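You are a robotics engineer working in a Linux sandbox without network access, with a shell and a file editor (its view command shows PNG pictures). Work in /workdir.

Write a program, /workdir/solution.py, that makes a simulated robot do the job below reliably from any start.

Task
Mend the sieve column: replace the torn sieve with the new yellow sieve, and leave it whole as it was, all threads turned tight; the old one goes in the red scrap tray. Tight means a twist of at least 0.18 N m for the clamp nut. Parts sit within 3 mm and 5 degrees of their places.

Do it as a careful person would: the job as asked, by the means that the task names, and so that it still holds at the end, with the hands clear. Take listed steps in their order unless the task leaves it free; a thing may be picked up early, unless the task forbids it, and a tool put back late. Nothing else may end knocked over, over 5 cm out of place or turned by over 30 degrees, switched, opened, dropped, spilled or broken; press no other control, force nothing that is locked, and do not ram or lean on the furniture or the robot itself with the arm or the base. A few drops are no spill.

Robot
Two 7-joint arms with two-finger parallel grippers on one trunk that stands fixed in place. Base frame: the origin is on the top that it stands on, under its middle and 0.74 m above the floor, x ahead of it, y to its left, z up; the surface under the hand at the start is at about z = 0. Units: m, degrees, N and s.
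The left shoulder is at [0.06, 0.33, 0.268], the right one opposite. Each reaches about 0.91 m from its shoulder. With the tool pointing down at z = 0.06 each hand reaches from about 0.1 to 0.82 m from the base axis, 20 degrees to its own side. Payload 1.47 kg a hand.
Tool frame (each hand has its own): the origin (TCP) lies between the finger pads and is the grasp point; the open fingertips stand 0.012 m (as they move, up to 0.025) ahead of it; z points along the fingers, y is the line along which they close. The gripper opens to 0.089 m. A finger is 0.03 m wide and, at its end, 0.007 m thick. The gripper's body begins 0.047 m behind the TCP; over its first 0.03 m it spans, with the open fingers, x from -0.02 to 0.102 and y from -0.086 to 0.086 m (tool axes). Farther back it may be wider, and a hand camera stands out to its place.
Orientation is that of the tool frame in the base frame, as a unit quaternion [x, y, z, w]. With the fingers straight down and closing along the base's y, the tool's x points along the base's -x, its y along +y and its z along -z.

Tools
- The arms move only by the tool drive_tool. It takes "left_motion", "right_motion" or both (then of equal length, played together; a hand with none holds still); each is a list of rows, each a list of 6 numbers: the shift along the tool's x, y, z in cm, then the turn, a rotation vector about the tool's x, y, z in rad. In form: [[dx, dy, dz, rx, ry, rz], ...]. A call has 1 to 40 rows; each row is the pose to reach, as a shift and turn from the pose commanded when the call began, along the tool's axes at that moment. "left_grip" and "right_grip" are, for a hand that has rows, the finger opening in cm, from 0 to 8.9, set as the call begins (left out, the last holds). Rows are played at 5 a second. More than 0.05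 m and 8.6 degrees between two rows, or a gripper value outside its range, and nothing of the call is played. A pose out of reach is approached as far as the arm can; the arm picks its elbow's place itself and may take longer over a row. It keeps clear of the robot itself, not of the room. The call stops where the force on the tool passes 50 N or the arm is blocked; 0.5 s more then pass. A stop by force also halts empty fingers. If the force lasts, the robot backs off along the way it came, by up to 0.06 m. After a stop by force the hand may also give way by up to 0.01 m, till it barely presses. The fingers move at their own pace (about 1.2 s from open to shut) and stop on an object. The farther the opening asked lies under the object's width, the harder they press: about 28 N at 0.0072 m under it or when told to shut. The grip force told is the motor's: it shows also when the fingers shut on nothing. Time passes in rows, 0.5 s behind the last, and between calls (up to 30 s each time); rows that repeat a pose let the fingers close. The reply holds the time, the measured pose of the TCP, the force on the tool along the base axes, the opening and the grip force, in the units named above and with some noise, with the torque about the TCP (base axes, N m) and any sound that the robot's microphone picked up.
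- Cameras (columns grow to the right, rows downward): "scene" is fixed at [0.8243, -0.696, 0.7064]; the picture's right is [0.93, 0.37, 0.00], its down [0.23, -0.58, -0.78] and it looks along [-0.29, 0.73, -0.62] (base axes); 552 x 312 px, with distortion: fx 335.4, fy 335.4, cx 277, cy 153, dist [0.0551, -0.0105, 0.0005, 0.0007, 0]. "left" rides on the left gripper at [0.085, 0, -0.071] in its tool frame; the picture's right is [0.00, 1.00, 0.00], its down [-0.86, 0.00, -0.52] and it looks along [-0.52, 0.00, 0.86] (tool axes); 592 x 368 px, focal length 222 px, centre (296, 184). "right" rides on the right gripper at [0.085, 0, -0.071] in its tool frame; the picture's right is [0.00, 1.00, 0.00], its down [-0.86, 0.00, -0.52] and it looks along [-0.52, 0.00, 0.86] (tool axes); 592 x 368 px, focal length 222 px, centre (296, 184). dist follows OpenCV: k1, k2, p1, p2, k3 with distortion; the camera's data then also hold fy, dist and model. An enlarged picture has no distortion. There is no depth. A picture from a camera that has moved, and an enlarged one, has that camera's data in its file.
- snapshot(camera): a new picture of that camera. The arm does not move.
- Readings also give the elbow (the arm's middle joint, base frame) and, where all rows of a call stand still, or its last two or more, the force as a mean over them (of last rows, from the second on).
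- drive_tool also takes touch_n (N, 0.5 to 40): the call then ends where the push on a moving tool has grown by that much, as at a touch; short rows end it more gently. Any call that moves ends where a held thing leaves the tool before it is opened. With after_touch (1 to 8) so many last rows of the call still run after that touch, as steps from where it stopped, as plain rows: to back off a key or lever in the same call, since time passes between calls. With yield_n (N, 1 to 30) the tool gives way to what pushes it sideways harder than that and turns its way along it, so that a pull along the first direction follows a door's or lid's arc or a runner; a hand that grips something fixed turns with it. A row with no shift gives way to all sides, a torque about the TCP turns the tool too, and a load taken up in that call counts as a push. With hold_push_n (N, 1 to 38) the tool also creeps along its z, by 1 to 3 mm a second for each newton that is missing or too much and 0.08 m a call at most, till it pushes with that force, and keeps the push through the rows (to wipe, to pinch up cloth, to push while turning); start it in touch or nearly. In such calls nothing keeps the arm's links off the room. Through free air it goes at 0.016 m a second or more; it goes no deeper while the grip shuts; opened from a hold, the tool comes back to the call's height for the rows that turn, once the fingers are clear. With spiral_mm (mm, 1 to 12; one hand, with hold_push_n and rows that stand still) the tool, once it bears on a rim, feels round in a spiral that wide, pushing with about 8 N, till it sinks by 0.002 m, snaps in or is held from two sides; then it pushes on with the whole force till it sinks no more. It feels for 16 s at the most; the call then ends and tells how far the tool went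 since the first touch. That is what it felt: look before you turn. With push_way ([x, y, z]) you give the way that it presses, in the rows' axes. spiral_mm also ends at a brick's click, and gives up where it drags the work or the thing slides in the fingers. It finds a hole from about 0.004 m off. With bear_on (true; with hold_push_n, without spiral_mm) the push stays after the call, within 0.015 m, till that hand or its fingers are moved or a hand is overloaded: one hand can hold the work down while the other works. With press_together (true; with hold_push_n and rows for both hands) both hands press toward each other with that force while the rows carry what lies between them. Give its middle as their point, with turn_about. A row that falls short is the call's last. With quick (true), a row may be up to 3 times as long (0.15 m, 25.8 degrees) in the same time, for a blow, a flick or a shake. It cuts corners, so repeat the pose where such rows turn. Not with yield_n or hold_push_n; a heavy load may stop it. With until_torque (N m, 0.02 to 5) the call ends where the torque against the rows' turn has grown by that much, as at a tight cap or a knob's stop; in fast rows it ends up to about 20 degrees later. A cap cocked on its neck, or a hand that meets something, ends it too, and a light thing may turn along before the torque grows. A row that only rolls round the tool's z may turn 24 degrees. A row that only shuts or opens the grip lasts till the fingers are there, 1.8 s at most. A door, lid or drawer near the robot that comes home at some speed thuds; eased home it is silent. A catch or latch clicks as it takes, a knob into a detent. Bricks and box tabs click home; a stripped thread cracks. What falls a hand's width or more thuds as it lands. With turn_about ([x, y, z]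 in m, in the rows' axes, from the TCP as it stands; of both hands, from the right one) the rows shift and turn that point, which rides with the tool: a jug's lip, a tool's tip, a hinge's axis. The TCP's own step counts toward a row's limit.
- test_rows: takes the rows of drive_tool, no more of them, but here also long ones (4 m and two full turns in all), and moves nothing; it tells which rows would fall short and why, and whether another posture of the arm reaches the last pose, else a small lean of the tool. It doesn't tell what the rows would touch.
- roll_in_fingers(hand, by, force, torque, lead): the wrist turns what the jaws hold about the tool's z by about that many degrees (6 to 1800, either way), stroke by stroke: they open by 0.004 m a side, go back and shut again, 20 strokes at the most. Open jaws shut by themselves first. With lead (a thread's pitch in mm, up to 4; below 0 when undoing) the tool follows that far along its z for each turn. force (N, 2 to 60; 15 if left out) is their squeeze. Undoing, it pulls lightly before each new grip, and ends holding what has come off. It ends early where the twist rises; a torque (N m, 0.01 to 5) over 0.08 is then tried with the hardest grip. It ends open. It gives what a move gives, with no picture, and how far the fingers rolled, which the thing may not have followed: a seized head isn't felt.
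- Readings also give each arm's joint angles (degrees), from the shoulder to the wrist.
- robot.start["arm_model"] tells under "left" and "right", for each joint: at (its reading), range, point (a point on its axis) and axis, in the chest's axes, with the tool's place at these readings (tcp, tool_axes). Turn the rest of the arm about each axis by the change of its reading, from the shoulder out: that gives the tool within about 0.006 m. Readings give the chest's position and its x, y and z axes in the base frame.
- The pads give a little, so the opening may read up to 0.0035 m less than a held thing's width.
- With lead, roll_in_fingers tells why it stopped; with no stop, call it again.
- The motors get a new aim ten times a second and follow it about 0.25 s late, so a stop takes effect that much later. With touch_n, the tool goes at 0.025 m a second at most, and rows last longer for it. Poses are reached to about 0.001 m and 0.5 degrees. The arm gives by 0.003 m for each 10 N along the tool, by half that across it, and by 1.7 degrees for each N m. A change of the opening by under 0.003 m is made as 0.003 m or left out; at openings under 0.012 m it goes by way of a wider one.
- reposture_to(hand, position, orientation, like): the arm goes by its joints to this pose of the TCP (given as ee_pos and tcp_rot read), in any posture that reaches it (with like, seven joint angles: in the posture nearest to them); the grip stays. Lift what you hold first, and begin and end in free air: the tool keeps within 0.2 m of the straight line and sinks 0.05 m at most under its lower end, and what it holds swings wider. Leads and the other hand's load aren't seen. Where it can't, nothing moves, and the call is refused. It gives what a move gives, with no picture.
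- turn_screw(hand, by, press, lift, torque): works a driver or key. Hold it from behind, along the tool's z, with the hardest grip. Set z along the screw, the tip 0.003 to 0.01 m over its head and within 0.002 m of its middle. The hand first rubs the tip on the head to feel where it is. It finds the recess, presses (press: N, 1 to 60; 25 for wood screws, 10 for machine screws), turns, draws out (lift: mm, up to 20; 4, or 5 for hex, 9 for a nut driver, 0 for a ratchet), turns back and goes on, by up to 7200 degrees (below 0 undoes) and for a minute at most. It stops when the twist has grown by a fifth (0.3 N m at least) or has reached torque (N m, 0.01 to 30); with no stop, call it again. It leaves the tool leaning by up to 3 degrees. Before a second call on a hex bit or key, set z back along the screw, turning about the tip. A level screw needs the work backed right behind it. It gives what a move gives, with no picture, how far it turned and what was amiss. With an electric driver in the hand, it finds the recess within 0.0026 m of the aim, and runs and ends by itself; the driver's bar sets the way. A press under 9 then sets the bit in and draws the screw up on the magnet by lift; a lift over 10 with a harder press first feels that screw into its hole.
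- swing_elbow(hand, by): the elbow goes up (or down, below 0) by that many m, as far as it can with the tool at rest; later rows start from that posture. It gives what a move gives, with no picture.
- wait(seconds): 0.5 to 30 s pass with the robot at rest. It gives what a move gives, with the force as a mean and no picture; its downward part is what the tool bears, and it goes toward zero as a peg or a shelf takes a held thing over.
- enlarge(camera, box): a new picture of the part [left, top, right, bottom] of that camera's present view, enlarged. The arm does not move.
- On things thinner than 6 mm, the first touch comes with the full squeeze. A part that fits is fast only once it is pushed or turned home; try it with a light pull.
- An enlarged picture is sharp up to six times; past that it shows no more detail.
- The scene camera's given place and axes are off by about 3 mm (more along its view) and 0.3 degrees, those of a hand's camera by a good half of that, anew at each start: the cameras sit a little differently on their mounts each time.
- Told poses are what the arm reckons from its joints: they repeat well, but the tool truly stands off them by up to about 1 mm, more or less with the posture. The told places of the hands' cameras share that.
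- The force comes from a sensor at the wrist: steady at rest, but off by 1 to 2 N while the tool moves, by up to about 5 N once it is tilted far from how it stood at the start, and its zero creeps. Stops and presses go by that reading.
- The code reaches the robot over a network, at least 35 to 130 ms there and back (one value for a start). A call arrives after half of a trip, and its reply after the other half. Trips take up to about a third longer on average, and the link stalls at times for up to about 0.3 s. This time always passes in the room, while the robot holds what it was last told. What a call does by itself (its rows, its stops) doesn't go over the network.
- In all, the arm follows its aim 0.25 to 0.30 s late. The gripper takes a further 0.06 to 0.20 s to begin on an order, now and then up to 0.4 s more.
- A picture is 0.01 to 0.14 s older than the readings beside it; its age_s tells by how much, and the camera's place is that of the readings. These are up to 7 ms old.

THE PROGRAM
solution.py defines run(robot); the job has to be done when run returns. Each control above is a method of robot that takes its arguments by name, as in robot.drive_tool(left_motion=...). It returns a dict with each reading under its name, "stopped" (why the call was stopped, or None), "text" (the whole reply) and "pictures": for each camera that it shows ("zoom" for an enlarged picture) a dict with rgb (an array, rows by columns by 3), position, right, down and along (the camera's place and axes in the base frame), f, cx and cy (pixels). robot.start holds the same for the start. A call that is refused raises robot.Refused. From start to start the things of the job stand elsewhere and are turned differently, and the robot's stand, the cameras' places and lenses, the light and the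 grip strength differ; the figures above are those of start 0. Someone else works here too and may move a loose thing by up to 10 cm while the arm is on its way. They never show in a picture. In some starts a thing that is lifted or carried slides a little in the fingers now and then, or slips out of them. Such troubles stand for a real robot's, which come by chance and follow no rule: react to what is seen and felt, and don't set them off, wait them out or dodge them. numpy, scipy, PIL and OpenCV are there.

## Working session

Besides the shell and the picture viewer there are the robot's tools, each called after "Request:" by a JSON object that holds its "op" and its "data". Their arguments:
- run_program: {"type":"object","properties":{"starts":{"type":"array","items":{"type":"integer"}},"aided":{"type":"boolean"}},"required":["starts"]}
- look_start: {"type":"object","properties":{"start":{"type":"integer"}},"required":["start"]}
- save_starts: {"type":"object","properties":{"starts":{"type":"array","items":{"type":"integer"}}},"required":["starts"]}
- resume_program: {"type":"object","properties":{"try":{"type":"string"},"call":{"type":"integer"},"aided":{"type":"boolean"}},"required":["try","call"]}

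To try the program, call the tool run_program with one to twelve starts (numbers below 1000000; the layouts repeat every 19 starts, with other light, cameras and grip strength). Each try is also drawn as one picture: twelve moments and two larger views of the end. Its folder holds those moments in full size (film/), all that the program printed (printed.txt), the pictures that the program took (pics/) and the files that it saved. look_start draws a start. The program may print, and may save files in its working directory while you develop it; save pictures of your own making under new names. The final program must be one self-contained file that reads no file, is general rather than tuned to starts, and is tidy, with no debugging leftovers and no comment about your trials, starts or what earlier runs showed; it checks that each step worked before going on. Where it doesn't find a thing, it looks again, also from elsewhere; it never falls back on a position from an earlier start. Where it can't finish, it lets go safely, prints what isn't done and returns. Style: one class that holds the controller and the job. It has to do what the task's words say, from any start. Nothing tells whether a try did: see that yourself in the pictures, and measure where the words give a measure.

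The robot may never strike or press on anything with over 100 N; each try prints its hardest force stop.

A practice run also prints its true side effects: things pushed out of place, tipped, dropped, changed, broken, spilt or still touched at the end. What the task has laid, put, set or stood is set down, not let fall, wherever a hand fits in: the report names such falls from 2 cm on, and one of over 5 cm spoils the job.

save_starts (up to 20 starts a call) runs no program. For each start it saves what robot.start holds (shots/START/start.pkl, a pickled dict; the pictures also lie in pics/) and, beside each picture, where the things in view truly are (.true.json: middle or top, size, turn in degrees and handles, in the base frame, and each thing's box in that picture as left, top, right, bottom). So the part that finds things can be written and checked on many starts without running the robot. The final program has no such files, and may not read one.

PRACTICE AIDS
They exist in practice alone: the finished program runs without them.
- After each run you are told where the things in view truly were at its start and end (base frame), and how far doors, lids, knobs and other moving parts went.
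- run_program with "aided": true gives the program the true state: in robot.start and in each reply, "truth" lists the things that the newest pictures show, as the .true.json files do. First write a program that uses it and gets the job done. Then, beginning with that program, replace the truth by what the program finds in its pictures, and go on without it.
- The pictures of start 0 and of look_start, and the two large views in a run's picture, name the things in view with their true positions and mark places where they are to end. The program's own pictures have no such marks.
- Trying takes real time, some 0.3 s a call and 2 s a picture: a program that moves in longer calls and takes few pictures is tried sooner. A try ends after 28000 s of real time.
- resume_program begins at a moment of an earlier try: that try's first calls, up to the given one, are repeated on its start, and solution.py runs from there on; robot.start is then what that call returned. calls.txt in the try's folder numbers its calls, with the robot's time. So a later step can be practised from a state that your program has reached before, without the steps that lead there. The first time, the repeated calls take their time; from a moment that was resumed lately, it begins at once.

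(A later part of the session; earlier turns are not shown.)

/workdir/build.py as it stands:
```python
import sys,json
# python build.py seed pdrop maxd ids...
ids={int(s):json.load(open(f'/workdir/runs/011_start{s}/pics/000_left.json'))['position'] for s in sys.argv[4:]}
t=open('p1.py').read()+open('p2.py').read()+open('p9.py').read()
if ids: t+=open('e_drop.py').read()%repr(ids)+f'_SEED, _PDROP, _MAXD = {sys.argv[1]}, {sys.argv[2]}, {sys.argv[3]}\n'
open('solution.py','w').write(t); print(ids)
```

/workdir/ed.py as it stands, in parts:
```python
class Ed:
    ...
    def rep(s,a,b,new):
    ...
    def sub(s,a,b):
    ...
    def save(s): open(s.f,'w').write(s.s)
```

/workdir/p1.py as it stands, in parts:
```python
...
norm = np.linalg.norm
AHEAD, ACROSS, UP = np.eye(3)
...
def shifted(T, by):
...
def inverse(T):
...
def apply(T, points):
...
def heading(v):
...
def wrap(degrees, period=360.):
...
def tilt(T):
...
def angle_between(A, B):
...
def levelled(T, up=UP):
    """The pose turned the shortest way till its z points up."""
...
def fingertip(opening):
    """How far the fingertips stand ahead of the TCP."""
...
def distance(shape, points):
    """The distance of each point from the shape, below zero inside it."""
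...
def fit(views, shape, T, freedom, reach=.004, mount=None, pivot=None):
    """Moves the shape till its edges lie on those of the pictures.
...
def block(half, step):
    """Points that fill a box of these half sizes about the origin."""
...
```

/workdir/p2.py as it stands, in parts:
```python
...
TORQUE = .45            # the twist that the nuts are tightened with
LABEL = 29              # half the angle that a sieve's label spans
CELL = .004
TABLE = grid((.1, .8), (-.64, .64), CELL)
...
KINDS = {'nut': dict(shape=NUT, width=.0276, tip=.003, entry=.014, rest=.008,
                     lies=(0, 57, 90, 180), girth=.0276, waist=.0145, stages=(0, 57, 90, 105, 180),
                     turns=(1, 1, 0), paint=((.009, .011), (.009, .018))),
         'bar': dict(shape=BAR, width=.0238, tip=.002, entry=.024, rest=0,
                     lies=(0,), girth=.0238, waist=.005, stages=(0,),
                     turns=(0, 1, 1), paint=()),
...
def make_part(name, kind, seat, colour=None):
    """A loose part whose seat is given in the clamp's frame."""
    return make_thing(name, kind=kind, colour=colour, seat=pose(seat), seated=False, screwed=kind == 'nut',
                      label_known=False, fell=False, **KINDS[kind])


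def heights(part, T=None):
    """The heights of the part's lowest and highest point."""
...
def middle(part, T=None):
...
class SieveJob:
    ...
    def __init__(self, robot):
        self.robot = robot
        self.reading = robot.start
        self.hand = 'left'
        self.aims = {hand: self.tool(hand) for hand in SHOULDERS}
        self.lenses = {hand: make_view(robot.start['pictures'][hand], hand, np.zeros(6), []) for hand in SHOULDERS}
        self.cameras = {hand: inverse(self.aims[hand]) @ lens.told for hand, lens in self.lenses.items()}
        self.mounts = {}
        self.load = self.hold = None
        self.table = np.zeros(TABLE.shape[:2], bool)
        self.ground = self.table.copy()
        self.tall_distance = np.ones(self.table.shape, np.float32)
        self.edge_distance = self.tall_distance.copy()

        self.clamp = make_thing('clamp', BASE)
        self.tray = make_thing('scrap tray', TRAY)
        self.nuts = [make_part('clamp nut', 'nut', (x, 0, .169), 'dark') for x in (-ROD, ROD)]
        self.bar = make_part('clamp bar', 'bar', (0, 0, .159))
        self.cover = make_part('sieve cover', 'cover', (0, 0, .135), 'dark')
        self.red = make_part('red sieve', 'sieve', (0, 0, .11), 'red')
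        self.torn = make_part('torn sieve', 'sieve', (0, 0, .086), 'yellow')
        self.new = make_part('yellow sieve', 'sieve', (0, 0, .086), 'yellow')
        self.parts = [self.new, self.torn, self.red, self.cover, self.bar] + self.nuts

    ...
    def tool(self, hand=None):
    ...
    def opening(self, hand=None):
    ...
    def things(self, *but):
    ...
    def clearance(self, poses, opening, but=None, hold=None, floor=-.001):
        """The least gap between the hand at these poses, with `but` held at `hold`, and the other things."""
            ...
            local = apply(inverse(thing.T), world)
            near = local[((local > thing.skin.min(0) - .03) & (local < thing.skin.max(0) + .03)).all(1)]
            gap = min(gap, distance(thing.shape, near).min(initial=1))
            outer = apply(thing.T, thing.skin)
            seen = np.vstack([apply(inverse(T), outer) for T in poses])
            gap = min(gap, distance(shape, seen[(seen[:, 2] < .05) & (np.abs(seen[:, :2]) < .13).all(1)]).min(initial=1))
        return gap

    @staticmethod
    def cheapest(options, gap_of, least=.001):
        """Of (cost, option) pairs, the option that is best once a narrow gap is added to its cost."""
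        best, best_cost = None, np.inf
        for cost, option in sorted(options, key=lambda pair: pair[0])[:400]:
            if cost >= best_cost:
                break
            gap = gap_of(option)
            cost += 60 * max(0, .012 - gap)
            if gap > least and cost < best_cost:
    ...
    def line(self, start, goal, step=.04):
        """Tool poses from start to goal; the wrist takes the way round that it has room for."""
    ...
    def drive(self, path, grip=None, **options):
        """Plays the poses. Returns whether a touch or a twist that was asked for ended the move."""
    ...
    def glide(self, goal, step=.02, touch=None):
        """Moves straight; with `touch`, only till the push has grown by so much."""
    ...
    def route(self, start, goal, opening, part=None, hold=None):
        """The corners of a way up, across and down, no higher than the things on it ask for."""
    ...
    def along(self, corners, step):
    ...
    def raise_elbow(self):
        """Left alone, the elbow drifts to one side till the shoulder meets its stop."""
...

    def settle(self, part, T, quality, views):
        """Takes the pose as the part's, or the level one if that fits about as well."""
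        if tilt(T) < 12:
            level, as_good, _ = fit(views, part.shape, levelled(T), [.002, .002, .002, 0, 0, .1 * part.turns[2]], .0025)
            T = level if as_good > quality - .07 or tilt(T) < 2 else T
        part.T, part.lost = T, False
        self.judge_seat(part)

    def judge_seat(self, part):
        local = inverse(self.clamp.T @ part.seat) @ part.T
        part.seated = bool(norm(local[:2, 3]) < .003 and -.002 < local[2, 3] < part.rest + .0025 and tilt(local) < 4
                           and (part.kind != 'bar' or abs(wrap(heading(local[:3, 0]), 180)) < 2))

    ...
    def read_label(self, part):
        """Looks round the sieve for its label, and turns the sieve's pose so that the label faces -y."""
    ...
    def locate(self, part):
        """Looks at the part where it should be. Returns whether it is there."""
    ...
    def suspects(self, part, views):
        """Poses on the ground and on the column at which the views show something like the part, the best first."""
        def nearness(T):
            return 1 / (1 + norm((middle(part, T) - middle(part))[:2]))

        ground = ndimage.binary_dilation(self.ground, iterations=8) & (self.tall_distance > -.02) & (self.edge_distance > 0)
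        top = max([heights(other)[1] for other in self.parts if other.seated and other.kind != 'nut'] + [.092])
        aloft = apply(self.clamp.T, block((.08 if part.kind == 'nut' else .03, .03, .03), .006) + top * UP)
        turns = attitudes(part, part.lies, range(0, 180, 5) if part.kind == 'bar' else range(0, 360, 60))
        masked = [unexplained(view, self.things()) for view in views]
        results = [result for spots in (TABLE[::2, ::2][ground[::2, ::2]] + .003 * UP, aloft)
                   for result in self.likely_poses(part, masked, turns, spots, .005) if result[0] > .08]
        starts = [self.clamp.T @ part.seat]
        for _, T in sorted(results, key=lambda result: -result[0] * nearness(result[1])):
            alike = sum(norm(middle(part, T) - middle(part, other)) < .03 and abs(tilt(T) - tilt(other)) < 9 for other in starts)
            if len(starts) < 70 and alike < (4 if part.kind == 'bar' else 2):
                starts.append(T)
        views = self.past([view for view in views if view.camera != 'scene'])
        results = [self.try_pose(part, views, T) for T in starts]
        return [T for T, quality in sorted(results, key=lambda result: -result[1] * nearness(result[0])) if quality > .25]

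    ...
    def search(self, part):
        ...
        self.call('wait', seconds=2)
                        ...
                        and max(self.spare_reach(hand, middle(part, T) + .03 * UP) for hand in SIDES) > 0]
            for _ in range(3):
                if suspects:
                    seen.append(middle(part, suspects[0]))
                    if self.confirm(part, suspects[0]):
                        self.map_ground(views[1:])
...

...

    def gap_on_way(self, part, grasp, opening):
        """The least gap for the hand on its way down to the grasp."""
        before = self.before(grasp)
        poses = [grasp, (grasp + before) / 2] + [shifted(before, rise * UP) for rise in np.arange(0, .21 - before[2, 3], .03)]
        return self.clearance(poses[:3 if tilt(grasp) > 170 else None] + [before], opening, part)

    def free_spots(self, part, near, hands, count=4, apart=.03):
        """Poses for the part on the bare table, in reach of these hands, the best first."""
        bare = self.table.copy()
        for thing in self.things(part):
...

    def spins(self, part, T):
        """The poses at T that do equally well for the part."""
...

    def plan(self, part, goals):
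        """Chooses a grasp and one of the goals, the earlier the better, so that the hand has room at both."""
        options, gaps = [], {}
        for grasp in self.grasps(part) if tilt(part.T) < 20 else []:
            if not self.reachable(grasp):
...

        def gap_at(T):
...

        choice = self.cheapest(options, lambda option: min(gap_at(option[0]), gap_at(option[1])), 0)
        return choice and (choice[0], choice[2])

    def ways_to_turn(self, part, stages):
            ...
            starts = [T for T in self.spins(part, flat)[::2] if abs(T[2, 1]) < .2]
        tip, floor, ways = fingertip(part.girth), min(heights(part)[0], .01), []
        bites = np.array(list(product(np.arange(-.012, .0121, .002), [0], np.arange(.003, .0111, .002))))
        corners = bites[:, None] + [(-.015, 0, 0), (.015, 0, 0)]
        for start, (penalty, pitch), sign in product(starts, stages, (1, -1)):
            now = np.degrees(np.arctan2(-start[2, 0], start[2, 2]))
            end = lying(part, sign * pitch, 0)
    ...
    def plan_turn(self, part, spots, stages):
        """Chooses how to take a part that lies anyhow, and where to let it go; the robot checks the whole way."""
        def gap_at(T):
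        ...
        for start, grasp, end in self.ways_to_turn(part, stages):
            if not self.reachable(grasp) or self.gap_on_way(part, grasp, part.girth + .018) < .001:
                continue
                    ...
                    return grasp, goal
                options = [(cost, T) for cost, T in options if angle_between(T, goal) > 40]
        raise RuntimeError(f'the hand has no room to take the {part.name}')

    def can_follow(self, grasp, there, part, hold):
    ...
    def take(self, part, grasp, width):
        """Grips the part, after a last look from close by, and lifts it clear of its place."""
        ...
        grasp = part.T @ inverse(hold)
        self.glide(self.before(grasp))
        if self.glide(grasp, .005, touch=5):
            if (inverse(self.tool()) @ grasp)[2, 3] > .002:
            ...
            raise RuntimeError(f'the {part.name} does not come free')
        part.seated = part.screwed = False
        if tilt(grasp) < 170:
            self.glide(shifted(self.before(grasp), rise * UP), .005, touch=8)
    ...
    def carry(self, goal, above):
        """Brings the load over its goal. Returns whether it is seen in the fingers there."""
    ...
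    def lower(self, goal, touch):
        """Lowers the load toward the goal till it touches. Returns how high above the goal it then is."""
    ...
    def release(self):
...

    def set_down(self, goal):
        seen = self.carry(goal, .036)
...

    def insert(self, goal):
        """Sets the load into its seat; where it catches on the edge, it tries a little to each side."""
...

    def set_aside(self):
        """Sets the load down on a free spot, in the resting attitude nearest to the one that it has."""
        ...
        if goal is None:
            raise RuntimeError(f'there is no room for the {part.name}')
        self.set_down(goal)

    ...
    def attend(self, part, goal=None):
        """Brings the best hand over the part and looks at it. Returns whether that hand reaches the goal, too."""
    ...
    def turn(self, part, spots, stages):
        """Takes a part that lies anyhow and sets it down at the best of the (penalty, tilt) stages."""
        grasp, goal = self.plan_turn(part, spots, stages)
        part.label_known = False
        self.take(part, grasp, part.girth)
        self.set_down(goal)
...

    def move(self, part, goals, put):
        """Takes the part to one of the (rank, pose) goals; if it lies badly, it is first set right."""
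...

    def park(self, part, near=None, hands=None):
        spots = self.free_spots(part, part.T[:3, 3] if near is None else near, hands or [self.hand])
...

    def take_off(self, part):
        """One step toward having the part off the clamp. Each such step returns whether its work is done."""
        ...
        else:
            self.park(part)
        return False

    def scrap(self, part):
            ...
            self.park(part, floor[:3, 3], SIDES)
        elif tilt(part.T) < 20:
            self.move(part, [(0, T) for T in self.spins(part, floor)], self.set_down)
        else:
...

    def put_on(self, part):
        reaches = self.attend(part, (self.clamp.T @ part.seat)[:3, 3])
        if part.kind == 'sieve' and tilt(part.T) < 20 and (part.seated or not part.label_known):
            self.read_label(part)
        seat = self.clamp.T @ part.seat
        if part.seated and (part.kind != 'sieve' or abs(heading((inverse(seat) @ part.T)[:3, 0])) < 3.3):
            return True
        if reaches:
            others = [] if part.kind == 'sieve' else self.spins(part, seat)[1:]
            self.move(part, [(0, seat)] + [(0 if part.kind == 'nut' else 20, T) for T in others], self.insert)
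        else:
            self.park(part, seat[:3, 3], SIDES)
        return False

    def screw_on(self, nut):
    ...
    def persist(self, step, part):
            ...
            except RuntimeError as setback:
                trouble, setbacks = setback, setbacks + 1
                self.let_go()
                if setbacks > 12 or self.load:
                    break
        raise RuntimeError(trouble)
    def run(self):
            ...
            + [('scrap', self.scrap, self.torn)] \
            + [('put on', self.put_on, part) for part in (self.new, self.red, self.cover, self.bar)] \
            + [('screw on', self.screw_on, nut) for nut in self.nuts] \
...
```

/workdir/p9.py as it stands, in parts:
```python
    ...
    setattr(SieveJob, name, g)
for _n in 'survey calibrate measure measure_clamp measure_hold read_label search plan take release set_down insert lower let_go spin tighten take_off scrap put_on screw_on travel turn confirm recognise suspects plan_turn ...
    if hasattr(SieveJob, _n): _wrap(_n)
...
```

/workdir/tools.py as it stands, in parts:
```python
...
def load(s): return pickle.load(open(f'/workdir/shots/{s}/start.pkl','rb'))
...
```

View /workdir/v/a.png

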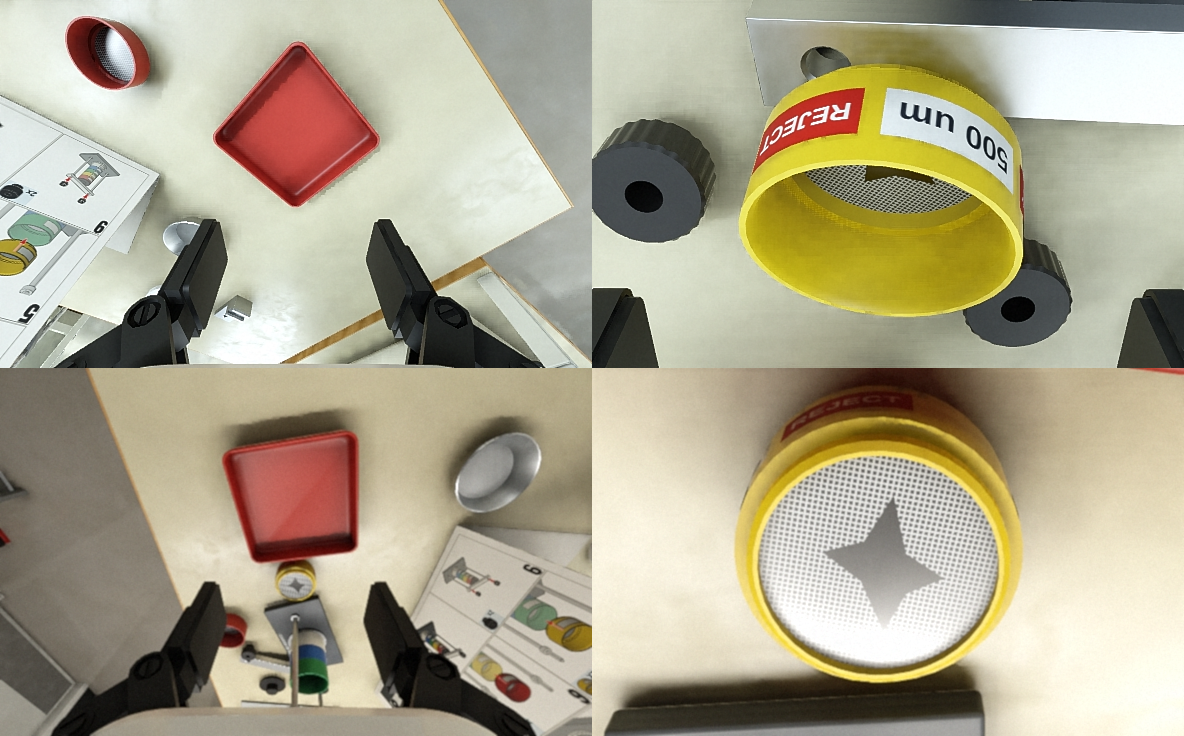

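```bash
cd /workdir; cat ed.py; python - <<'E'
from ed import Ed
e=Ed('p2.py')
# parts remember whether they were last seen in place, and grasps that met something
e.sub("label_known=False, fell=False, **KINDS[kind])","label_known=False, fell=False, checked=False, snags=[], **KINDS[kind])")
e.sub("LABEL = 29 ","ASKEW = 30              # the tilt up to which a part is taken as if it stood upright\nLABEL = 29 ")
# settle
e.rep("    def settle(self","    def judge_seat",'''    def settle(self, part, T, quality, views):
        """Takes the pose as the part's, but level if that fits about as well, and no lower than the table."""
        slant = abs(wrap(tilt(T), 180))
        if slant < 12:
            level, as_good, _ = fit(views, part.shape, levelled(T, np.sign(T[2, 2]) * UP),
                                    [.002, .002, .002, 0, 0, .1 * part.turns[2]], .0025)
            T = level if as_good > quality - .07 or slant < 2 else T
        sight = (views[0].T - T)[:3, 3]
        part.T, part.lost = shifted(T, sight / sight[2] * max(0, -heights(part, T)[0] - .0005)), False
        self.judge_seat(part)

''')
# column top
e.sub('''        top = max([heights(other)[1] for other in self.parts if other.seated and other.kind != 'nut'] + [.092])
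        aloft = apply(self.clamp.T, block((.08 if part.kind == 'nut' else .03, .03, .03), .006) + top * UP)
''','''        aloft = apply(self.clamp.T, block((.08 if part.kind == 'nut' else .03, .03, .03), .006) + self.column_top() * UP)
''')
e.sub('''    @staticmethod
    def best_turn(''','''    def column_top(self):
        return max([heights(part)[1] for part in self.parts if part.seated and part.kind != 'nut'] + [.092])

    @staticmethod
    def best_turn(''')
e.sub('''        tip, floor, ways = fingertip(part.girth), min(heights(part)[0], .01), []
        bites = np.array(list(product(np.arange(-.012, .0121, .002), [0], np.arange(.003, .0111, .002))))
''','''        tip, floor, ways = fingertip(part.girth), min(heights(part)[0], .01), []
        if part.girth > .05 and heights(part)[0] > .06:
            floor = self.column_top()
        bites = np.array(list(product(np.arange(-.012, .0121, .002), [0], np.arange(-.001, .0111, .002))))
''')
# way down
e.rep("    def gap_on_way","    def free_spots",'''    def gap_on_way(self, part, grasp, opening):
        """The least gap for the hand on its way down to the grasp; none where the fingers met something twice."""
        if sum(norm((grasp - T)[:3, 3]) < .012 and angle_between(grasp, T) < 25 for T in part.snags) > 1:
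            return -1
        before = self.before(grasp)
        above = [shifted(before, rise * UP) for rise in np.arange(.03, .21 - before[2, 3], .03)]
        return self.clearance([grasp, (grasp + before) / 2, before] + above, opening, part)

''')
e.sub("if tilt(part.T) < 20 else []:","if tilt(part.T) < ASKEW else []:")
e.sub("min(gap_at(option[0]), gap_at(option[1])), 0)","min(gap_at(option[0]), gap_at(option[1])), .002)")
e.sub("self.gap_on_way(part, grasp, part.girth + .018) < .001","self.gap_on_way(part, grasp, part.girth + .018) < .002")
e.sub('''if angle_between(T, goal) > 40]
        raise RuntimeError(f'the hand has no room to take the {part.name}')
''','''if angle_between(T, goal) > 40]
        return None
''')
e.sub('''                self.glide(self.before(grasp))
                raise RuntimeError(f'the fingers met something at the {part.name}')''','''                part.snags.append(grasp)
                self.glide(self.before(grasp))
                raise RuntimeError(f'the fingers met something at the {part.name}')''')
e.sub('''        part.seated = part.screwed = False
''','''        part.seated, part.screwed, part.snags = False, False, []
''')
# set down
e.rep("    def set_down(self","    def insert(",'''    def set_down(self, goal, picky=True):
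        """Sets the load down; where it meets something too soon, it lets go only if it isn't `picky`."""
        seen = self.carry(goal, .036)
        blocked = seen and self.glide(shifted(goal @ inverse(self.hold), .012 * UP), .004, touch=5)
        if (blocked or (self.lower(goal, 3) > .0125 and seen)) and picky:
            self.glide(shifted(self.aim, .02 * UP))
            self.table &= norm(TABLE - goal[:3, 3] * (1, 1, 0), axis=-1) > .04
            raise RuntimeError(f'something is in the way of the {self.load.name}')
        self.release()

''')
e.sub('''        for _ in range(3):
            try:
                if self.load:
                    self.set_aside()''','''        for picky in (True, True, False, False):
            try:
                if self.load:
                    self.set_aside(picky)''')
e.sub("def set_aside(self):","def set_aside(self, picky):")
e.sub('''there is no room for the {part.name}')
        self.set_down(goal)''','''there is no room for the {part.name}')
        self.set_down(goal, picky)''')
e.sub('''        grasp, goal = self.plan_turn(part, spots, stages)
        part.label_known = False
''','''        choice = self.plan_turn(part, spots, stages)
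        if choice is None:
            self.make_room(part)
            return
        grasp, goal = choice
        part.label_known = False
''')
e.sub('''    def move(self, part, goals, put):''','''    def make_room(self, part):
        """Takes one of the loose parts that lie round this one farther away."""
        def gap(other):
            return distance(other.shape, apply(inverse(other.T) @ part.T, part.skin)).min()

        for other in sorted(self.things(part, self.clamp, self.tray), key=gap):
            if not other.seated and gap(other) < .05 and self.locate(other):
                away = middle(other) - middle(part)
                choice = self.plan(other, self.parking(other, middle(other) + .12 * away / norm(away), [self.hand]))
                if choice:
                    self.take(other, choice[0], other.width)
                    self.set_down(choice[1])
                    return
        raise RuntimeError(f'the hand has no room to take the {part.name}')

    def move(self, part, goals, put):''')
e.rep("    def park(self","    def take_off",'''    def park(self, part, near, hands):
        self.move(part, self.parking(part, near, hands), self.set_down)

''')
e.sub('''    def plan(self, part, goals):''','''    def parking(self, part, near, hands):
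        """Goals on the bare table, as (rank, pose) pairs."""
        return [(rank, T) for rank, spot in enumerate(self.free_spots(part, near, hands)) for T in self.spins(part, spot)]

    def plan(self, part, goals):''')
e.sub("            self.park(part)\n","            self.park(part, part.T[:3, 3], [self.hand])\n")
e.sub("        elif tilt(part.T) < 20:\n","        elif tilt(part.T) < ASKEW:\n")
e.rep("    def put_on(self","        if reaches:\n            others",'''    def put_on(self, part):
        """One step toward having the part in its seat; after a setback, what is to bear it is looked at again."""
        reaches = self.attend(part, (self.clamp.T @ part.seat)[:3, 3])
        for bearer in [other for other in self.stack if other.seat[2, 3] < part.seat[2, 3]][-1:]:
            if not bearer.checked and heights(part)[0] < .06 and tilt(part.T) < ASKEW:
                self.put_on(bearer)
                return False
        if part.kind == 'sieve' and tilt(part.T) < ASKEW and (part.seated or not part.label_known):
            self.read_label(part)
        seat = self.clamp.T @ part.seat
        part.checked = part.seated and (part.kind != 'sieve' or abs(heading((inverse(seat) @ part.T)[:3, 0])) < 3.3)
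        if part.checked:
            return True
''')
e.sub('''        self.parts = [self.new, self.torn,''','''        self.stack = [self.new, self.red, self.cover, self.bar]
        self.parts = [self.new, self.torn,''')
e.sub("for part in (self.new, self.red, self.cover, self.bar)]","for part in self.stack]")
e.sub('''                trouble, setbacks = setback, setbacks + 1
''','''                trouble, setbacks = setback, setbacks + 1
                for other in self.stack:
                    other.checked = False
''')
e.save()
E
grep -n "def travel" -A14 p2.py; cat mock.py | head -80
```

```text
class Ed:
    def __init__(s,f): s.f=f; s.s=open(f).read()
    def rep(s,a,b,new):
        i=s.s.index(a); j=s.s.index(b,i+1); s.s=s.s[:i]+new+s.s[j:]; return s
    def sub(s,a,b):
        assert s.s.count(a)==1,(s.s.count(a),a); s.s=s.s.replace(a,b); return s
    def save(s): open(s.f,'w').write(s.s)
300:    def travel(self, goal, opening=None):
301-        self.raise_elbow()
302-        corners = self.route(self.aim, goal, max(self.opening(), opening or 0), self.load, self.hold)
303-        self.drive(self.along(corners, .025 if self.load else .04) + [goal], opening)
304-        for _ in range(2):
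305-            if norm((self.tool() - goal)[:3, 3]) < .0018 and angle_between(self.tool(), goal) < .7:
306-                return
307-            self.aim = self.tool()
308-            self.drive(self.line(self.aim, goal) + [goal])
309-        if norm((self.tool() - goal)[:3, 3]) > .006:
310-            raise RuntimeError('the hand fell short of its goal')
311-
312-    def withdraw(self):
313-        side = SIDES[self.hand]
314-        if norm(self.aim[:3, 3] - REST[self.hand]) > .01:
"""dev only: crude kinematic stand-in for the robot.  python mock.py layout seed pdrop [skip]"""
import os; os.environ['OMP_NUM_THREADS']=os.environ['OPENBLAS_NUM_THREADS']='1'
import sys, numpy as np, cv2, tools, importlib
cv2.setNumThreads(1)
from p1 import *
from vt import CAM
import solution as S
from scipy.spatial.transform import Rotation as R
lay,seed,pd=int(sys.argv[1]),int(sys.argv[2]),float(sys.argv[3]); rng=np.random.default_rng(seed)
tr=tools.truth(lay); st=tools.load(lay)
C=pose([*tr['sieve clamp']['centre'][:2],0],tr['sieve clamp']['yaw'])
def ob(name,kind,T,col,shape=None):
    p=S.make_part(name,kind,(0,0,0)) if kind else S.make_thing(name,shape); p.T=T; p.col=np.array(col,float); p.k=kind; p.thread=None; return p
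K=(55,55,58); Y=(215,190,30)
O=[ob('clamp nut','nut',C@pose((x,0,.169)),K) for x in(-ROD,ROD)]
for n in O: n.thread=0.
O+=[ob('clamp bar','bar',C@pose((0,0,.159)),(150,155,165)),ob('sieve cover','cover',C@pose((0,0,.135)),K),ob('red sieve','sieve',C@pose((0,0,.11)),(190,50,40)),
    ob('torn sieve','sieve',C@pose((0,0,.086)),Y),ob('yellow sieve','sieve',pose([*tr['yellow sieve']['centre'][:2],.006],rng.uniform(0,360)),Y)]
t=tr.get('red scrap tray_top') or tr['red scrap tray']; TR=pose([*(t.get('top') or t['centre'])[:2],0],t['yaw'])
B=pose([*(np.array(tr['yellow sieve']['centre'][:2])+(-.038,.036)),0],90)
FIX=[(BASE[:2],C,(100,110,125)),([BASE[2]],C,(225,225,225)),([BASE[3]],C,(40,90,180)),([BASE[4]],C,(40,140,80)),(BASE[5:],C,(140,140,135)),
     (TRAY+[box((-.066,.066),(-.066,.066),(0,.004))],TR,(180,45,45)),([box((-.07,.07),(-.12,.12),(0,.006))],B,(175,185,200)),
     ([box((.15,.25),(-.2,.2),(0,.26))],np.eye(4),(90,70,120))]
class Refused(Exception): pass
class Robot:
    Refused=Refused
    def __init__(s):
        s.T={h:pointing_down(st[h+'_ee_pos'],0) for h in S.SIDES}; s.op={h:.089 for h in S.SIDES}; s.held={h:None for h in S.SIDES}; s.t=0; s.dropin=None
        s.m={h:small_move(rng.normal(size=6)*([.001]*3+[.003]*3)) for h in S.SIDES}
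        s.start=s.read(); s.start['pictures']={c:s.pic(c) for c in('scene','left','right')}
    def read(s,stop=None,text=''):
        r={'time':s.t,'stopped':stop,'text':text}
        for h in S.SIDES:
            r.update({h+'_ee_pos':s.T[h][:3,3].round(4).tolist(),h+'_tcp_rot':R.from_matrix(s.T[h][:3,:3]).as_quat().tolist(),h+'_opening':s.op[h],h+'_contact_force':[0,0,0],h+'_joint angles':[0]*6+[-140],h+'_elbow':[0,0,.5]})
        r['truth']=[dict(name=o.name,centre=S.middle(o),yaw=round(heading(o.T[:3,0])),tilt=round(tilt(o.T))) for o in O]+[dict(name='sieve clamp',centre=apply(C,.091*UP),yaw=heading(C[:3,0]),tilt=0)]
        return r
    def pic(s,cam,bx=None):
        if cam=='scene':
            p={k:st['pictures']['scene'][k] for k in('position','right','down','along','f','cx','cy')}; W,H=552,312
            T=np.eye(4); T[:3,:3]=np.array([p['right'],p['down'],p['along']]).T; T[:3,3]=p['position']
        else:
            W,H=592,368; T=s.T[cam]@CAM; p=dict(position=T[:3,3],right=T[:3,0],down=T[:3,1],along=T[:3,2],f=221.8,cx=296.,cy=184.); T=T@s.m[cam]
        if bx is not None:
            k=W/(bx[2]-bx[0]); p.update(f=p['f']*k,cx=(p['cx']-bx[0])*k,cy=(p['cy']-bx[1])*k)
        u,v=np.meshgrid(np.arange(W)+.5,np.arange(H)+.5); D=np.stack([(u-p['cx'])/p['f'],(v-p['cy'])/p['f'],u*0+1],-1)@T[:3,:3].T
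        e=T[:3,3]; dep=np.where(D[...,2]<-1e-3,-e[2]/np.minimum(D[...,2],-1e-3),9.); g=e+D*dep[...,None]
        im=np.where(((g[...,0]<.69)&(g[...,0]>-.2)&(abs(g[...,1])<.75)&(dep<9))[...,None],np.array([205.,198,170]),np.array([110.,105,100]))
        for sh,P,col,o in [(*f,None) for f in FIX]+[(o.shape,o.T,o.col,o) for o in O]+[(gripper(s.op[h])[:7 if h==cam else None],s.T[h],(30,30,30),None) for h in S.SIDES]:
            for so in sh:
                if so.half[2]==0: continue
                c=apply(inverse(T)@P,so.centre+so.half*np.array(list(product((-1,1),repeat=3))))
                if c[:,2].max()<.005: continue
                px=c[:,:2]/np.maximum(c[:,2:],.005)*p['f']+(p['cx'],p['cy']); a=np.clip(px.min(0)-1,0,(W,H)).astype(int); b=np.clip(px.max(0)+2,0,(W,H)).astype(int)
                if (b<=a).any(): continue
                sl=np.s_[a[1]:b[1],a[0]:b[0]]; d=D[sl].reshape(-1,3)@P[:3,:3]; d[abs(d)<1e-9]=1e-9; q=np.tile(apply(inverse(P),e)-so.centre,(len(d),1))
                t0,t1=(-so.half-q)/d,(so.half-q)/d; lo=np.minimum(t0,t1); near,far=lo.max(1),np.maximum(t0,t1).min(1); f=np.array([.72,.55,1])[lo.argmax(1)]
                if so.bore is not None:
                    en,le=chord(q,d,so.half[0]); f=np.where(en>=near,.72,f); near=np.maximum(near,en); far=np.minimum(far,le)
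                if so.bore:
                    en,le=chord(q,d,so.bore); i=(en<=near)&(le>=near); near=np.where(i,le,near); f=np.where(i,.55,f)
                cc=f[:,None]*np.array(col); h=q+d*near[:,None]+so.centre; r=np.hypot(h[:,0],h[:,1])
                sv=(o is not None and o.k=='sieve'); 
                if sv and so.bore is None or sv and so.bore==0: cc[:]=120
                z=h[:,2] if sv else (h[:,2]-.014)%.024 if P is C and so.half[0]==.03 else None
                if z is not None: cc[(r>.0299)&(z>.0105)&(z<.0235)&(abs(wrap(np.degrees(np.arctan2(h[:,1],h[:,0]))+90))<29)]=190
                if o is not None and o.k=='nut': cc[r<.0042]=10
                if o is not None and o.k=='bar': cc[np.hypot(abs(h[:,0])-ROD,h[:,1])<.0056]=70
                hit=((near<far)&(near>0)).reshape(dep[sl].shape)&(near.reshape(dep[sl].shape)<dep[sl])
                dep[sl][hit]=near.reshape(hit.shape)[hit]; im[sl][hit]=cc.reshape(*hit.shape,3)[hit]
        p['rgb']=cv2.GaussianBlur(im.astype(np.uint8),(0,0),.7); return p
    def snapshot(s,camera): return {**s.read(),'pictures':{camera:s.pic(camera)}}
    def enlarge(s,camera,box): return {**s.read(),'pictures':{'zoom':s.pic(camera,box)}}
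    def wait(s,seconds): s.t+=seconds; return s.read()
    def test_rows(s,**k):
        assert len(list(k.values())[0])<=40
        return s.read(text='every row is in reach' if rng.random()<.7 else 'short')
    def roll_in_fingers(s,hand,**k):
        s.op[hand]=.0356; n=min(O[:2],key=lambda n:norm((n.T-s.T[hand])[:3,3])); return s.read(text='rose to the torque' if n.thread is not None and n.thread<.0006 else 'no')
    def floor(s,o,T):
        l=apply(inverse(C),S.middle(o,T)); z=S.heights(o,T)[0]
```

```bash
cd /workdir; python - <<'E'
from ed import Ed
e=Ed('p2.py')
e.rep("    def travel(self","        for _ in range(2):\n            if norm((self.tool() - goal)",'''    def feel_way(self, goal):
        if self.glide(goal, .005, touch=8):
            raise RuntimeError('the hand met something on its way')

    def travel(self, goal, opening=None):
        """Goes up, across and down to the goal; it feels its way up or down where that leads close by something."""
        def close(a, b):
            return abs((a - b)[2, 3]) > .005 and self.clearance(self.line(a, b, .02), width, self.load, self.hold, -1) < .006

        self.raise_elbow()
        width = max(self.opening(), opening or 0)
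        corners = self.route(self.aim, goal, width, self.load, self.hold)
        rise_close, sink_close = close(*corners[:2]), close(*corners[2:])
        if rise_close:
            self.feel_way(corners[1])
        corners = corners[rise_close:4 - sink_close]
        self.drive(self.along(corners, .025 if self.load else .04) + corners[-1:], opening)
        if sink_close:
            self.feel_way(goal)
''')
e.s=e.s.replace("corners = corners[rise_close:4 - sink_close]","corners = corners[1 if rise_close else 0:3 if sink_close else 4]")
e.save()
e=Ed('p9.py'); e.sub("can_follow set_aside'","can_follow set_aside make_room feel_way'").save()
E
python build.py 0 0 0; sed -n 80,140p mock.py; (mkdir -p m1 m2; cd m1; PYTHONPATH=.. timeout 550 python ../mock.py 0 3 0 > out.txt 2>&1 &  cd ../m2;  PYTHONPATH=.. timeout 550 python ../mock.py 9 3 0.15 > out.txt 2>&1; wait); tail -5 m1/out.txt m2/out.txt
```

```text
{}
        l=apply(inverse(C),S.middle(o,T)); z=S.heights(o,T)[0]
        if o.k=='nut' and np.hypot(abs(l[0])-ROD,l[1])<.003 and z>.15: return .177
        if o.k!='nut' and np.hypot(*l[:2])<.003 and z>.07: return {'bar':.159,'cover':.135}.get(o.k,.11 if o.name[0]=='r' else .086)
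        if abs(l[0])<.09 and abs(l[1])<.048: return .01
        return .004 if abs(apply(inverse(TR),T[:3,3])[:2]).max()<.07 else .006 if (abs(apply(inverse(B),T[:3,3])[:2])<(.07,.12)).all() else 0
    def land(s,o,pitch,xy,yaw):
        T=shifted(S.lying(o,pitch,yaw),[*xy,0])@pose(yaw=0 if o.k=='bar' else rng.uniform(0,360)); o.T=shifted(T,s.floor(o,T)*UP)
    def drive_tool(s,touch_n=None,until_torque=None,**k):
        h='left' if 'left_motion' in k else 'right'; rows=np.array(k[h+'_motion']); assert 1<=len(rows)<=40
        T0=prev=s.T[h]; g=k.get(h+'_grip'); s.t+=.5
        if g is not None:
            assert 0<=g<=8.9001,g; g/=100
            if s.held[h] and g>s.op[h]:
                o=s.held[h][0]; s.held[h]=None; fall=S.heights(o)[0]-s.floor(o,o.T)
                if o.thread is None:
                    if fall>.006: print('FALL',o.name,fall)
                    t=tilt(o.T)
                    if t<6: o.T=shifted(levelled(o.T),-fall*UP)
                    else: s.land(o,0 if t<{'nut':25,'sieve':70,'cover':70}.get(o.k,90) else min(o.lies[1:],key=lambda p:abs(p-t)),S.middle(o)[:2]+rng.normal(size=2)*.006,heading(o.T[:3,2]))
                    if o.k=='nut' and s.floor(o,o.T)>.17: o.thread=.0084; o.T=shifted(o.T,.0004*UP)
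            if not s.held[h]:
                for o in O:
                    L=apply(inverse(T0)@o.T,o.skin); i=(abs(L[:,0])<.015)&(L[:,2]<fingertip(o.width))&(L[:,2]>-.02)&(abs(L[:,1])<s.op[h]/2)
                    if i.sum()>2 and g<np.ptp(L[i,1]) and (not s.held[h] or o.T[2,3]>s.held[h][0].T[2,3]): s.held[h]=(o,inverse(T0)@o.T,o.width if abs(np.ptp(L[i,1])-o.width)<.003 else np.ptp(L[i,1]))
                if s.held[h] and s.held[h][0].thread is None:
                    o,H,w=s.held[h]; c=apply(H,o.waist*UP); a=H[:3,2]*(1,0,1); H=shifted(small_move(np.r_[0,0,0,swing(H[:3,2],a/norm(a))])@shifted(H,-c),c*(1,0,1)); s.held[h]=(o,H,w)
                s.op[h]=s.held[h][2] if s.held[h] else g
                s.dropin=rng.uniform(.01,.3) if s.held[h] and rng.random()<pd else None
        for r in rows:
            T=T0@small_move(np.r_[r[:3]/100,r[3:]]); d=inverse(prev)@T; a=angle_between(prev,T); s.t+=.2
            assert norm(d[:3,3])<=.05 and (a<=8.6 or a<=24 and tilt(d)<.01),(norm(d[:3,3]),a)
            if s.held[h]:
                o,H,_=s.held[h]; N=T@H
                if o.thread is not None:
                    th=o.thread-heading(d[:3,0])/360*.00125
                    if th<0 and a>1:
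                        if until_torque: return s.read('the torque grew')
                    th=np.clip(th,0,.0084); o.T=shifted(o.T,(th-o.thread)*UP); o.thread=th
                    if a<1 and T[2,3]>prev[2,3]+.0005:
                        if th<.0083: return s.read("touch on the row's line")
                        o.thread=None
                else:
                    over=s.floor(o,N)-S.heights(o,N)[0]
                    if over>.0008 and T[2,3]<prev[2,3]:
                        if not touch_n: print('CRASH',o.name,over)
                        s.T[h]=shifted(T,over*UP); o.T=s.T[h]@H; return s.read("touch on the row's line")
                    o.T=N
                    if s.dropin is not None:
                        s.dropin-=norm(d[:3,3])
                        if s.dropin<0:
                            for _ in range(99):
                                xy=N[:2,3]+rng.normal(size=2)*.05
                                if .38<xy[0]<.66 and distance(BASE[1:],apply(inverse(C),[[*xy,.03]]))[0]>{'bar':.08,'nut':.018}.get(o.k,.036) and distance(TRAY,apply(inverse(TR),[[*xy,.01]]))[0]>(.08 if o.k=='bar' else .035) and all(norm(x.T[:2,3]-xy)>.06+.06*('bar' in(o.k,x.k)) for x in O if x is not o): break
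                            s.land(o,rng.choice(o.lies),xy,rng.uniform(0,360)); s.held[h]=None; s.op[h]=0; s.T[h]=T; S._log('DROP',o.name,S._s(o.T),round(tilt(o.T)))
                            return s.read('the held thing left the tool')
            if touch_n and apply(T,skin(gripper(s.op[h])[:2]))[:,2].min()<0: s.T[h]=prev; return s.read("touch on the row's line")
            s.T[h]=prev=T
        return s.read()
os.makedirs(f'mk/{lay}_{seed}',exist_ok=True); os.chdir(f'mk/{lay}_{seed}'); rb=Robot(); S.run(rb)
print(lay,seed,'t',round(rb.t),[(o.name[:7],np.round(apply(inverse(TR if o.name[0]=='t' else C),o.T[:3,3])*1e3).astype(int).tolist()) for o in O])tail: option used in invalid context -- 5
```

```bash
cd /workdir; for d in m1 m2; do tail -n 5 $d/out.txt; grep -E '!!|DROP|feel_way|make_room|END' $d/mk/*/log.txt | cut -c1-150; done
```

```text
Traceback (most recent call last):
  File "/workdir/m1/../mock.py", line 3, in <module>
    import sys, numpy as np, cv2, tools, importlib
ModuleNotFoundError: No module named 'cv2'
Traceback (most recent call last):
  File "/workdir/m2/../mock.py", line 3, in <module>
    import sys, numpy as np, cv2, tools, importlib
ModuleNotFoundError: No module named 'cv2'grep: m1/mk/*/log.txt: No such file or directory
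grep: m2/mk/*/log.txt: No such file or directory
```

```bash
cd /workdir; rm -rf m1 m2; (timeout 550 python mock.py 0 3 0 > o1.txt 2>&1 &  timeout 550 python mock.py 9 3 0.15 > o2.txt 2>&1; wait); cat o1.txt o2.txt | tail -n 20;  grep -hE '!!|DROP|feel_way|make_room|END' mk/0_3/log.txt mk/9_3/log.txt | cut -c1-150
```

```text
0 3 t 703 [('clamp n', [-65, 0, 170]), ('clamp n', [67, 0, 170]), ('clamp b', [0, 0, 159]), ('sieve c', [0, 0, 135]), ('red sie', [0, 0, 110]), ('torn si', [0, 0, 4]), ('yellow ', [0, 0, 86])]
9 3 t 680 [('clamp n', [-65, 0, 170]), ('clamp n', [67, 0, 170]), ('clamp b', [0, 0, 159]), ('sieve c', [0, 0, 135]), ('red sie', [0, 0, 110]), ('torn si', [0, 0, 4]), ('yellow ', [0, 0, 86])]
 535 p230  703.1  END real 88 cpu 85
 530 p232  679.6  END real 90 cpu 88
```

```bash
cd /workdir; seq 0 11 | timeout 575 xargs -P2 -I{} sh -c 'timeout 280 python mock.py {} 5 0.2 > mo_{}.txt 2>&1'; for i in $(seq 0 11); do tail -n 3 mo_$i.txt | cut -c1-260; echo; grep -hE '!!|DROP|feel_way|make_room' mk/${i}_5/log.txt | cut -c1-130 | head -8; done
```

```text
0 5 t 854 [('clamp n', [-65, 0, 170]), ('clamp n', [67, 0, 170]), ('clamp b', [0, 0, 159]), ('sieve c', [0, 0, 135]), ('red sie', [0, 0, 110]), ('torn si', [0, 0, 4]), ('yellow ', [0, 0, 86])]

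  76 p30   125.0     DROP clamp nut <0.4608 -0.1404 0.0067 y-104.5 t57.0> 57
  77 p30   127.5     !! travel the clamp nut slipped out of the fingers
 282 p116  399.7     DROP yellow sieve <0.4393 -0.2169 0.0000 y-73.3 t0.0> 0
 283 p116  403.4     !! travel the yellow sieve slipped out of the fingers
 434 p190  565.3      DROP clamp nut <0.4544 -0.1551 0.0067 y-166.6 t57.0> 57
 435 p190  567.6      !! travel the clamp nut slipped out of the fingers

  75 p29   118.6     DROP clamp nut <0.5300 -0.1019 0.0138 y44.0 t90.0> 90
  76 p29   121.1     !! travel the clamp nut slipped out of the fingers
 327 p144  434.8     DROP sieve cover <0.4130 0.1214 0.0230 y-119.8 t0.0> 180
 328 p144  437.7     !! travel the sieve cover slipped out of the fingers
 351 p152  469.6     !! take the sieve cover does not come free
 466 p203  589.9    DROP clamp bar <0.6277 0.2060 0.0000 y58.9 t0.0> 0
 467 p203  590.8    !! insert the clamp bar slipped out of the fingers
 494 p219  622.8     feel_way left <0.6277 0.2060 0.0720 y58.9 t0.0>
2 5 t 919 [('clamp n', [-67, 0, 170]), ('clamp n', [67, 0, 170]), ('clamp b', [0, 0, 159]), ('sieve c', [0, 0, 135]), ('red sie', [0, 0, 110]), ('torn si', [0, 0, 4]), ('yellow ', [0, 0, 86])]

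  76 p30   125.4     DROP clamp nut <0.3924 -0.0617 0.0000 y53.3 t0.0> 0
  77 p30   127.7     !! travel the clamp nut slipped out of the fingers
 299 p129  417.3     DROP red sieve <0.6021 -0.0148 0.0300 y144.4 t0.0> 180
 300 p129  419.8     !! travel the red sieve slipped out of the fingers
 372 p157  512.8     DROP red sieve <0.5013 0.1666 0.0300 y140.4 t0.0> 180
 373 p157  514.5     !! travel the red sieve slipped out of the fingers
 397 p166  550.8      DROP red sieve <0.4234 0.2227 0.0000 y-23.3 t0.0> 0
 398 p166  551.7      !! travel the red sieve slipped out of the fingers
3 5 t 983 [('clamp n', [-67, 0, 170]), ('clamp n', [65, 0, 170]), ('clamp b', [0, 0, 159]), ('sieve c', [0, 0, 135]), ('red sie', [0, 0, 110]), ('torn si', [-1, 1, 4]), ('yellow ', [0, 0, 86])]

  73 p27   120.4     DROP clamp nut <0.5308 -0.0662 0.0138 y44.0 t90.0> 90
  74 p27   122.9     !! travel the clamp nut slipped out of the fingers
 325 p142  433.8     DROP sieve cover <0.5604 0.1783 0.0230 y24.1 t0.0> 180
 326 p142  436.7     !! travel the sieve cover slipped out of the fingers
 463 p185  600.0      feel_way left <0.6001 0.0335 0.0883 y-90.1 t145.0>
 471 p187  614.4      feel_way left <0.6001 0.0334 0.2037 y-90.1 t145.0>
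4 5 t 785 [('clamp n', [-65, 0, 170]), ('clamp n', [66, 0, 170]), ('clamp b', [0, 0, 159]), ('sieve c', [0, 0, 135]), ('red sie', [0, 0, 110]), ('torn si', [0, 0, 4]), ('yellow ', [0, 0, 86])]

  76 p30   124.4     DROP clamp nut <0.4130 -0.2722 0.0067 y-104.5 t57.0> 57
  77 p30   126.9     !! travel the clamp nut slipped out of the fingers
 295 p127  406.7     DROP red sieve <0.4207 -0.0279 0.0000 y-2.7 t0.0> 0
 296 p127  409.4     !! travel the red sieve slipped out of the fingers

  76 p30   118.4     DROP clamp nut <0.4969 -0.1404 0.0067 y-104.5 t57.0> 57
  77 p30   120.9     !! travel the clamp nut slipped out of the fingers
 307 p134  419.8     DROP red sieve <0.5548 -0.0904 0.0000 y114.8 t0.0> 0
 308 p134  422.7     !! travel the red sieve slipped out of the fingers

  75 p29   118.2     DROP clamp nut <0.4370 -0.1764 0.0067 y-104.5 t57.0> 57
  76 p29   120.7     !! travel the clamp nut slipped out of the fingers
 294 p127  392.4     DROP red sieve <0.4601 -0.0841 0.0000 y114.8 t0.0> 0
 295 p127  395.3     !! travel the red sieve slipped out of the fingers




tail: cannot open 'mo_7.txt' for reading: No such file or directory
grep: mk/7_5/log.txt: No such file or directory
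tail: cannot open 'mo_8.txt' for reading: No such file or directory
grep: mk/8_5/log.txt: No such file or directory
tail: cannot open 'mo_9.txt' for reading: No such file or directory
grep: mk/9_5/log.txt: No such file or directory
tail: cannot open 'mo_10.txt' for reading: No such file or directory
grep: mk/10_5/log.txt: No such file or directory
tail: cannot open 'mo_11.txt' for reading: No such file or directory
grep: mk/11_5/log.txt: No such file or directory
```

```bash
cd /workdir; pkill -f mock.py; rm -f mo_*.txt o1.txt o2.txt; cp p1.py p1_v5.py; cp p2.py p2_v5.py; python build.py 7 .4 3 20 22 23 28 | cut -c1-100
```

```text
{20: [0.2432, 0.2135, 0.4527], 22: [0.244, 0.2124, 0.4967], 23: [0.296, 0.0897, 0.5123], 28: [0.289,
```

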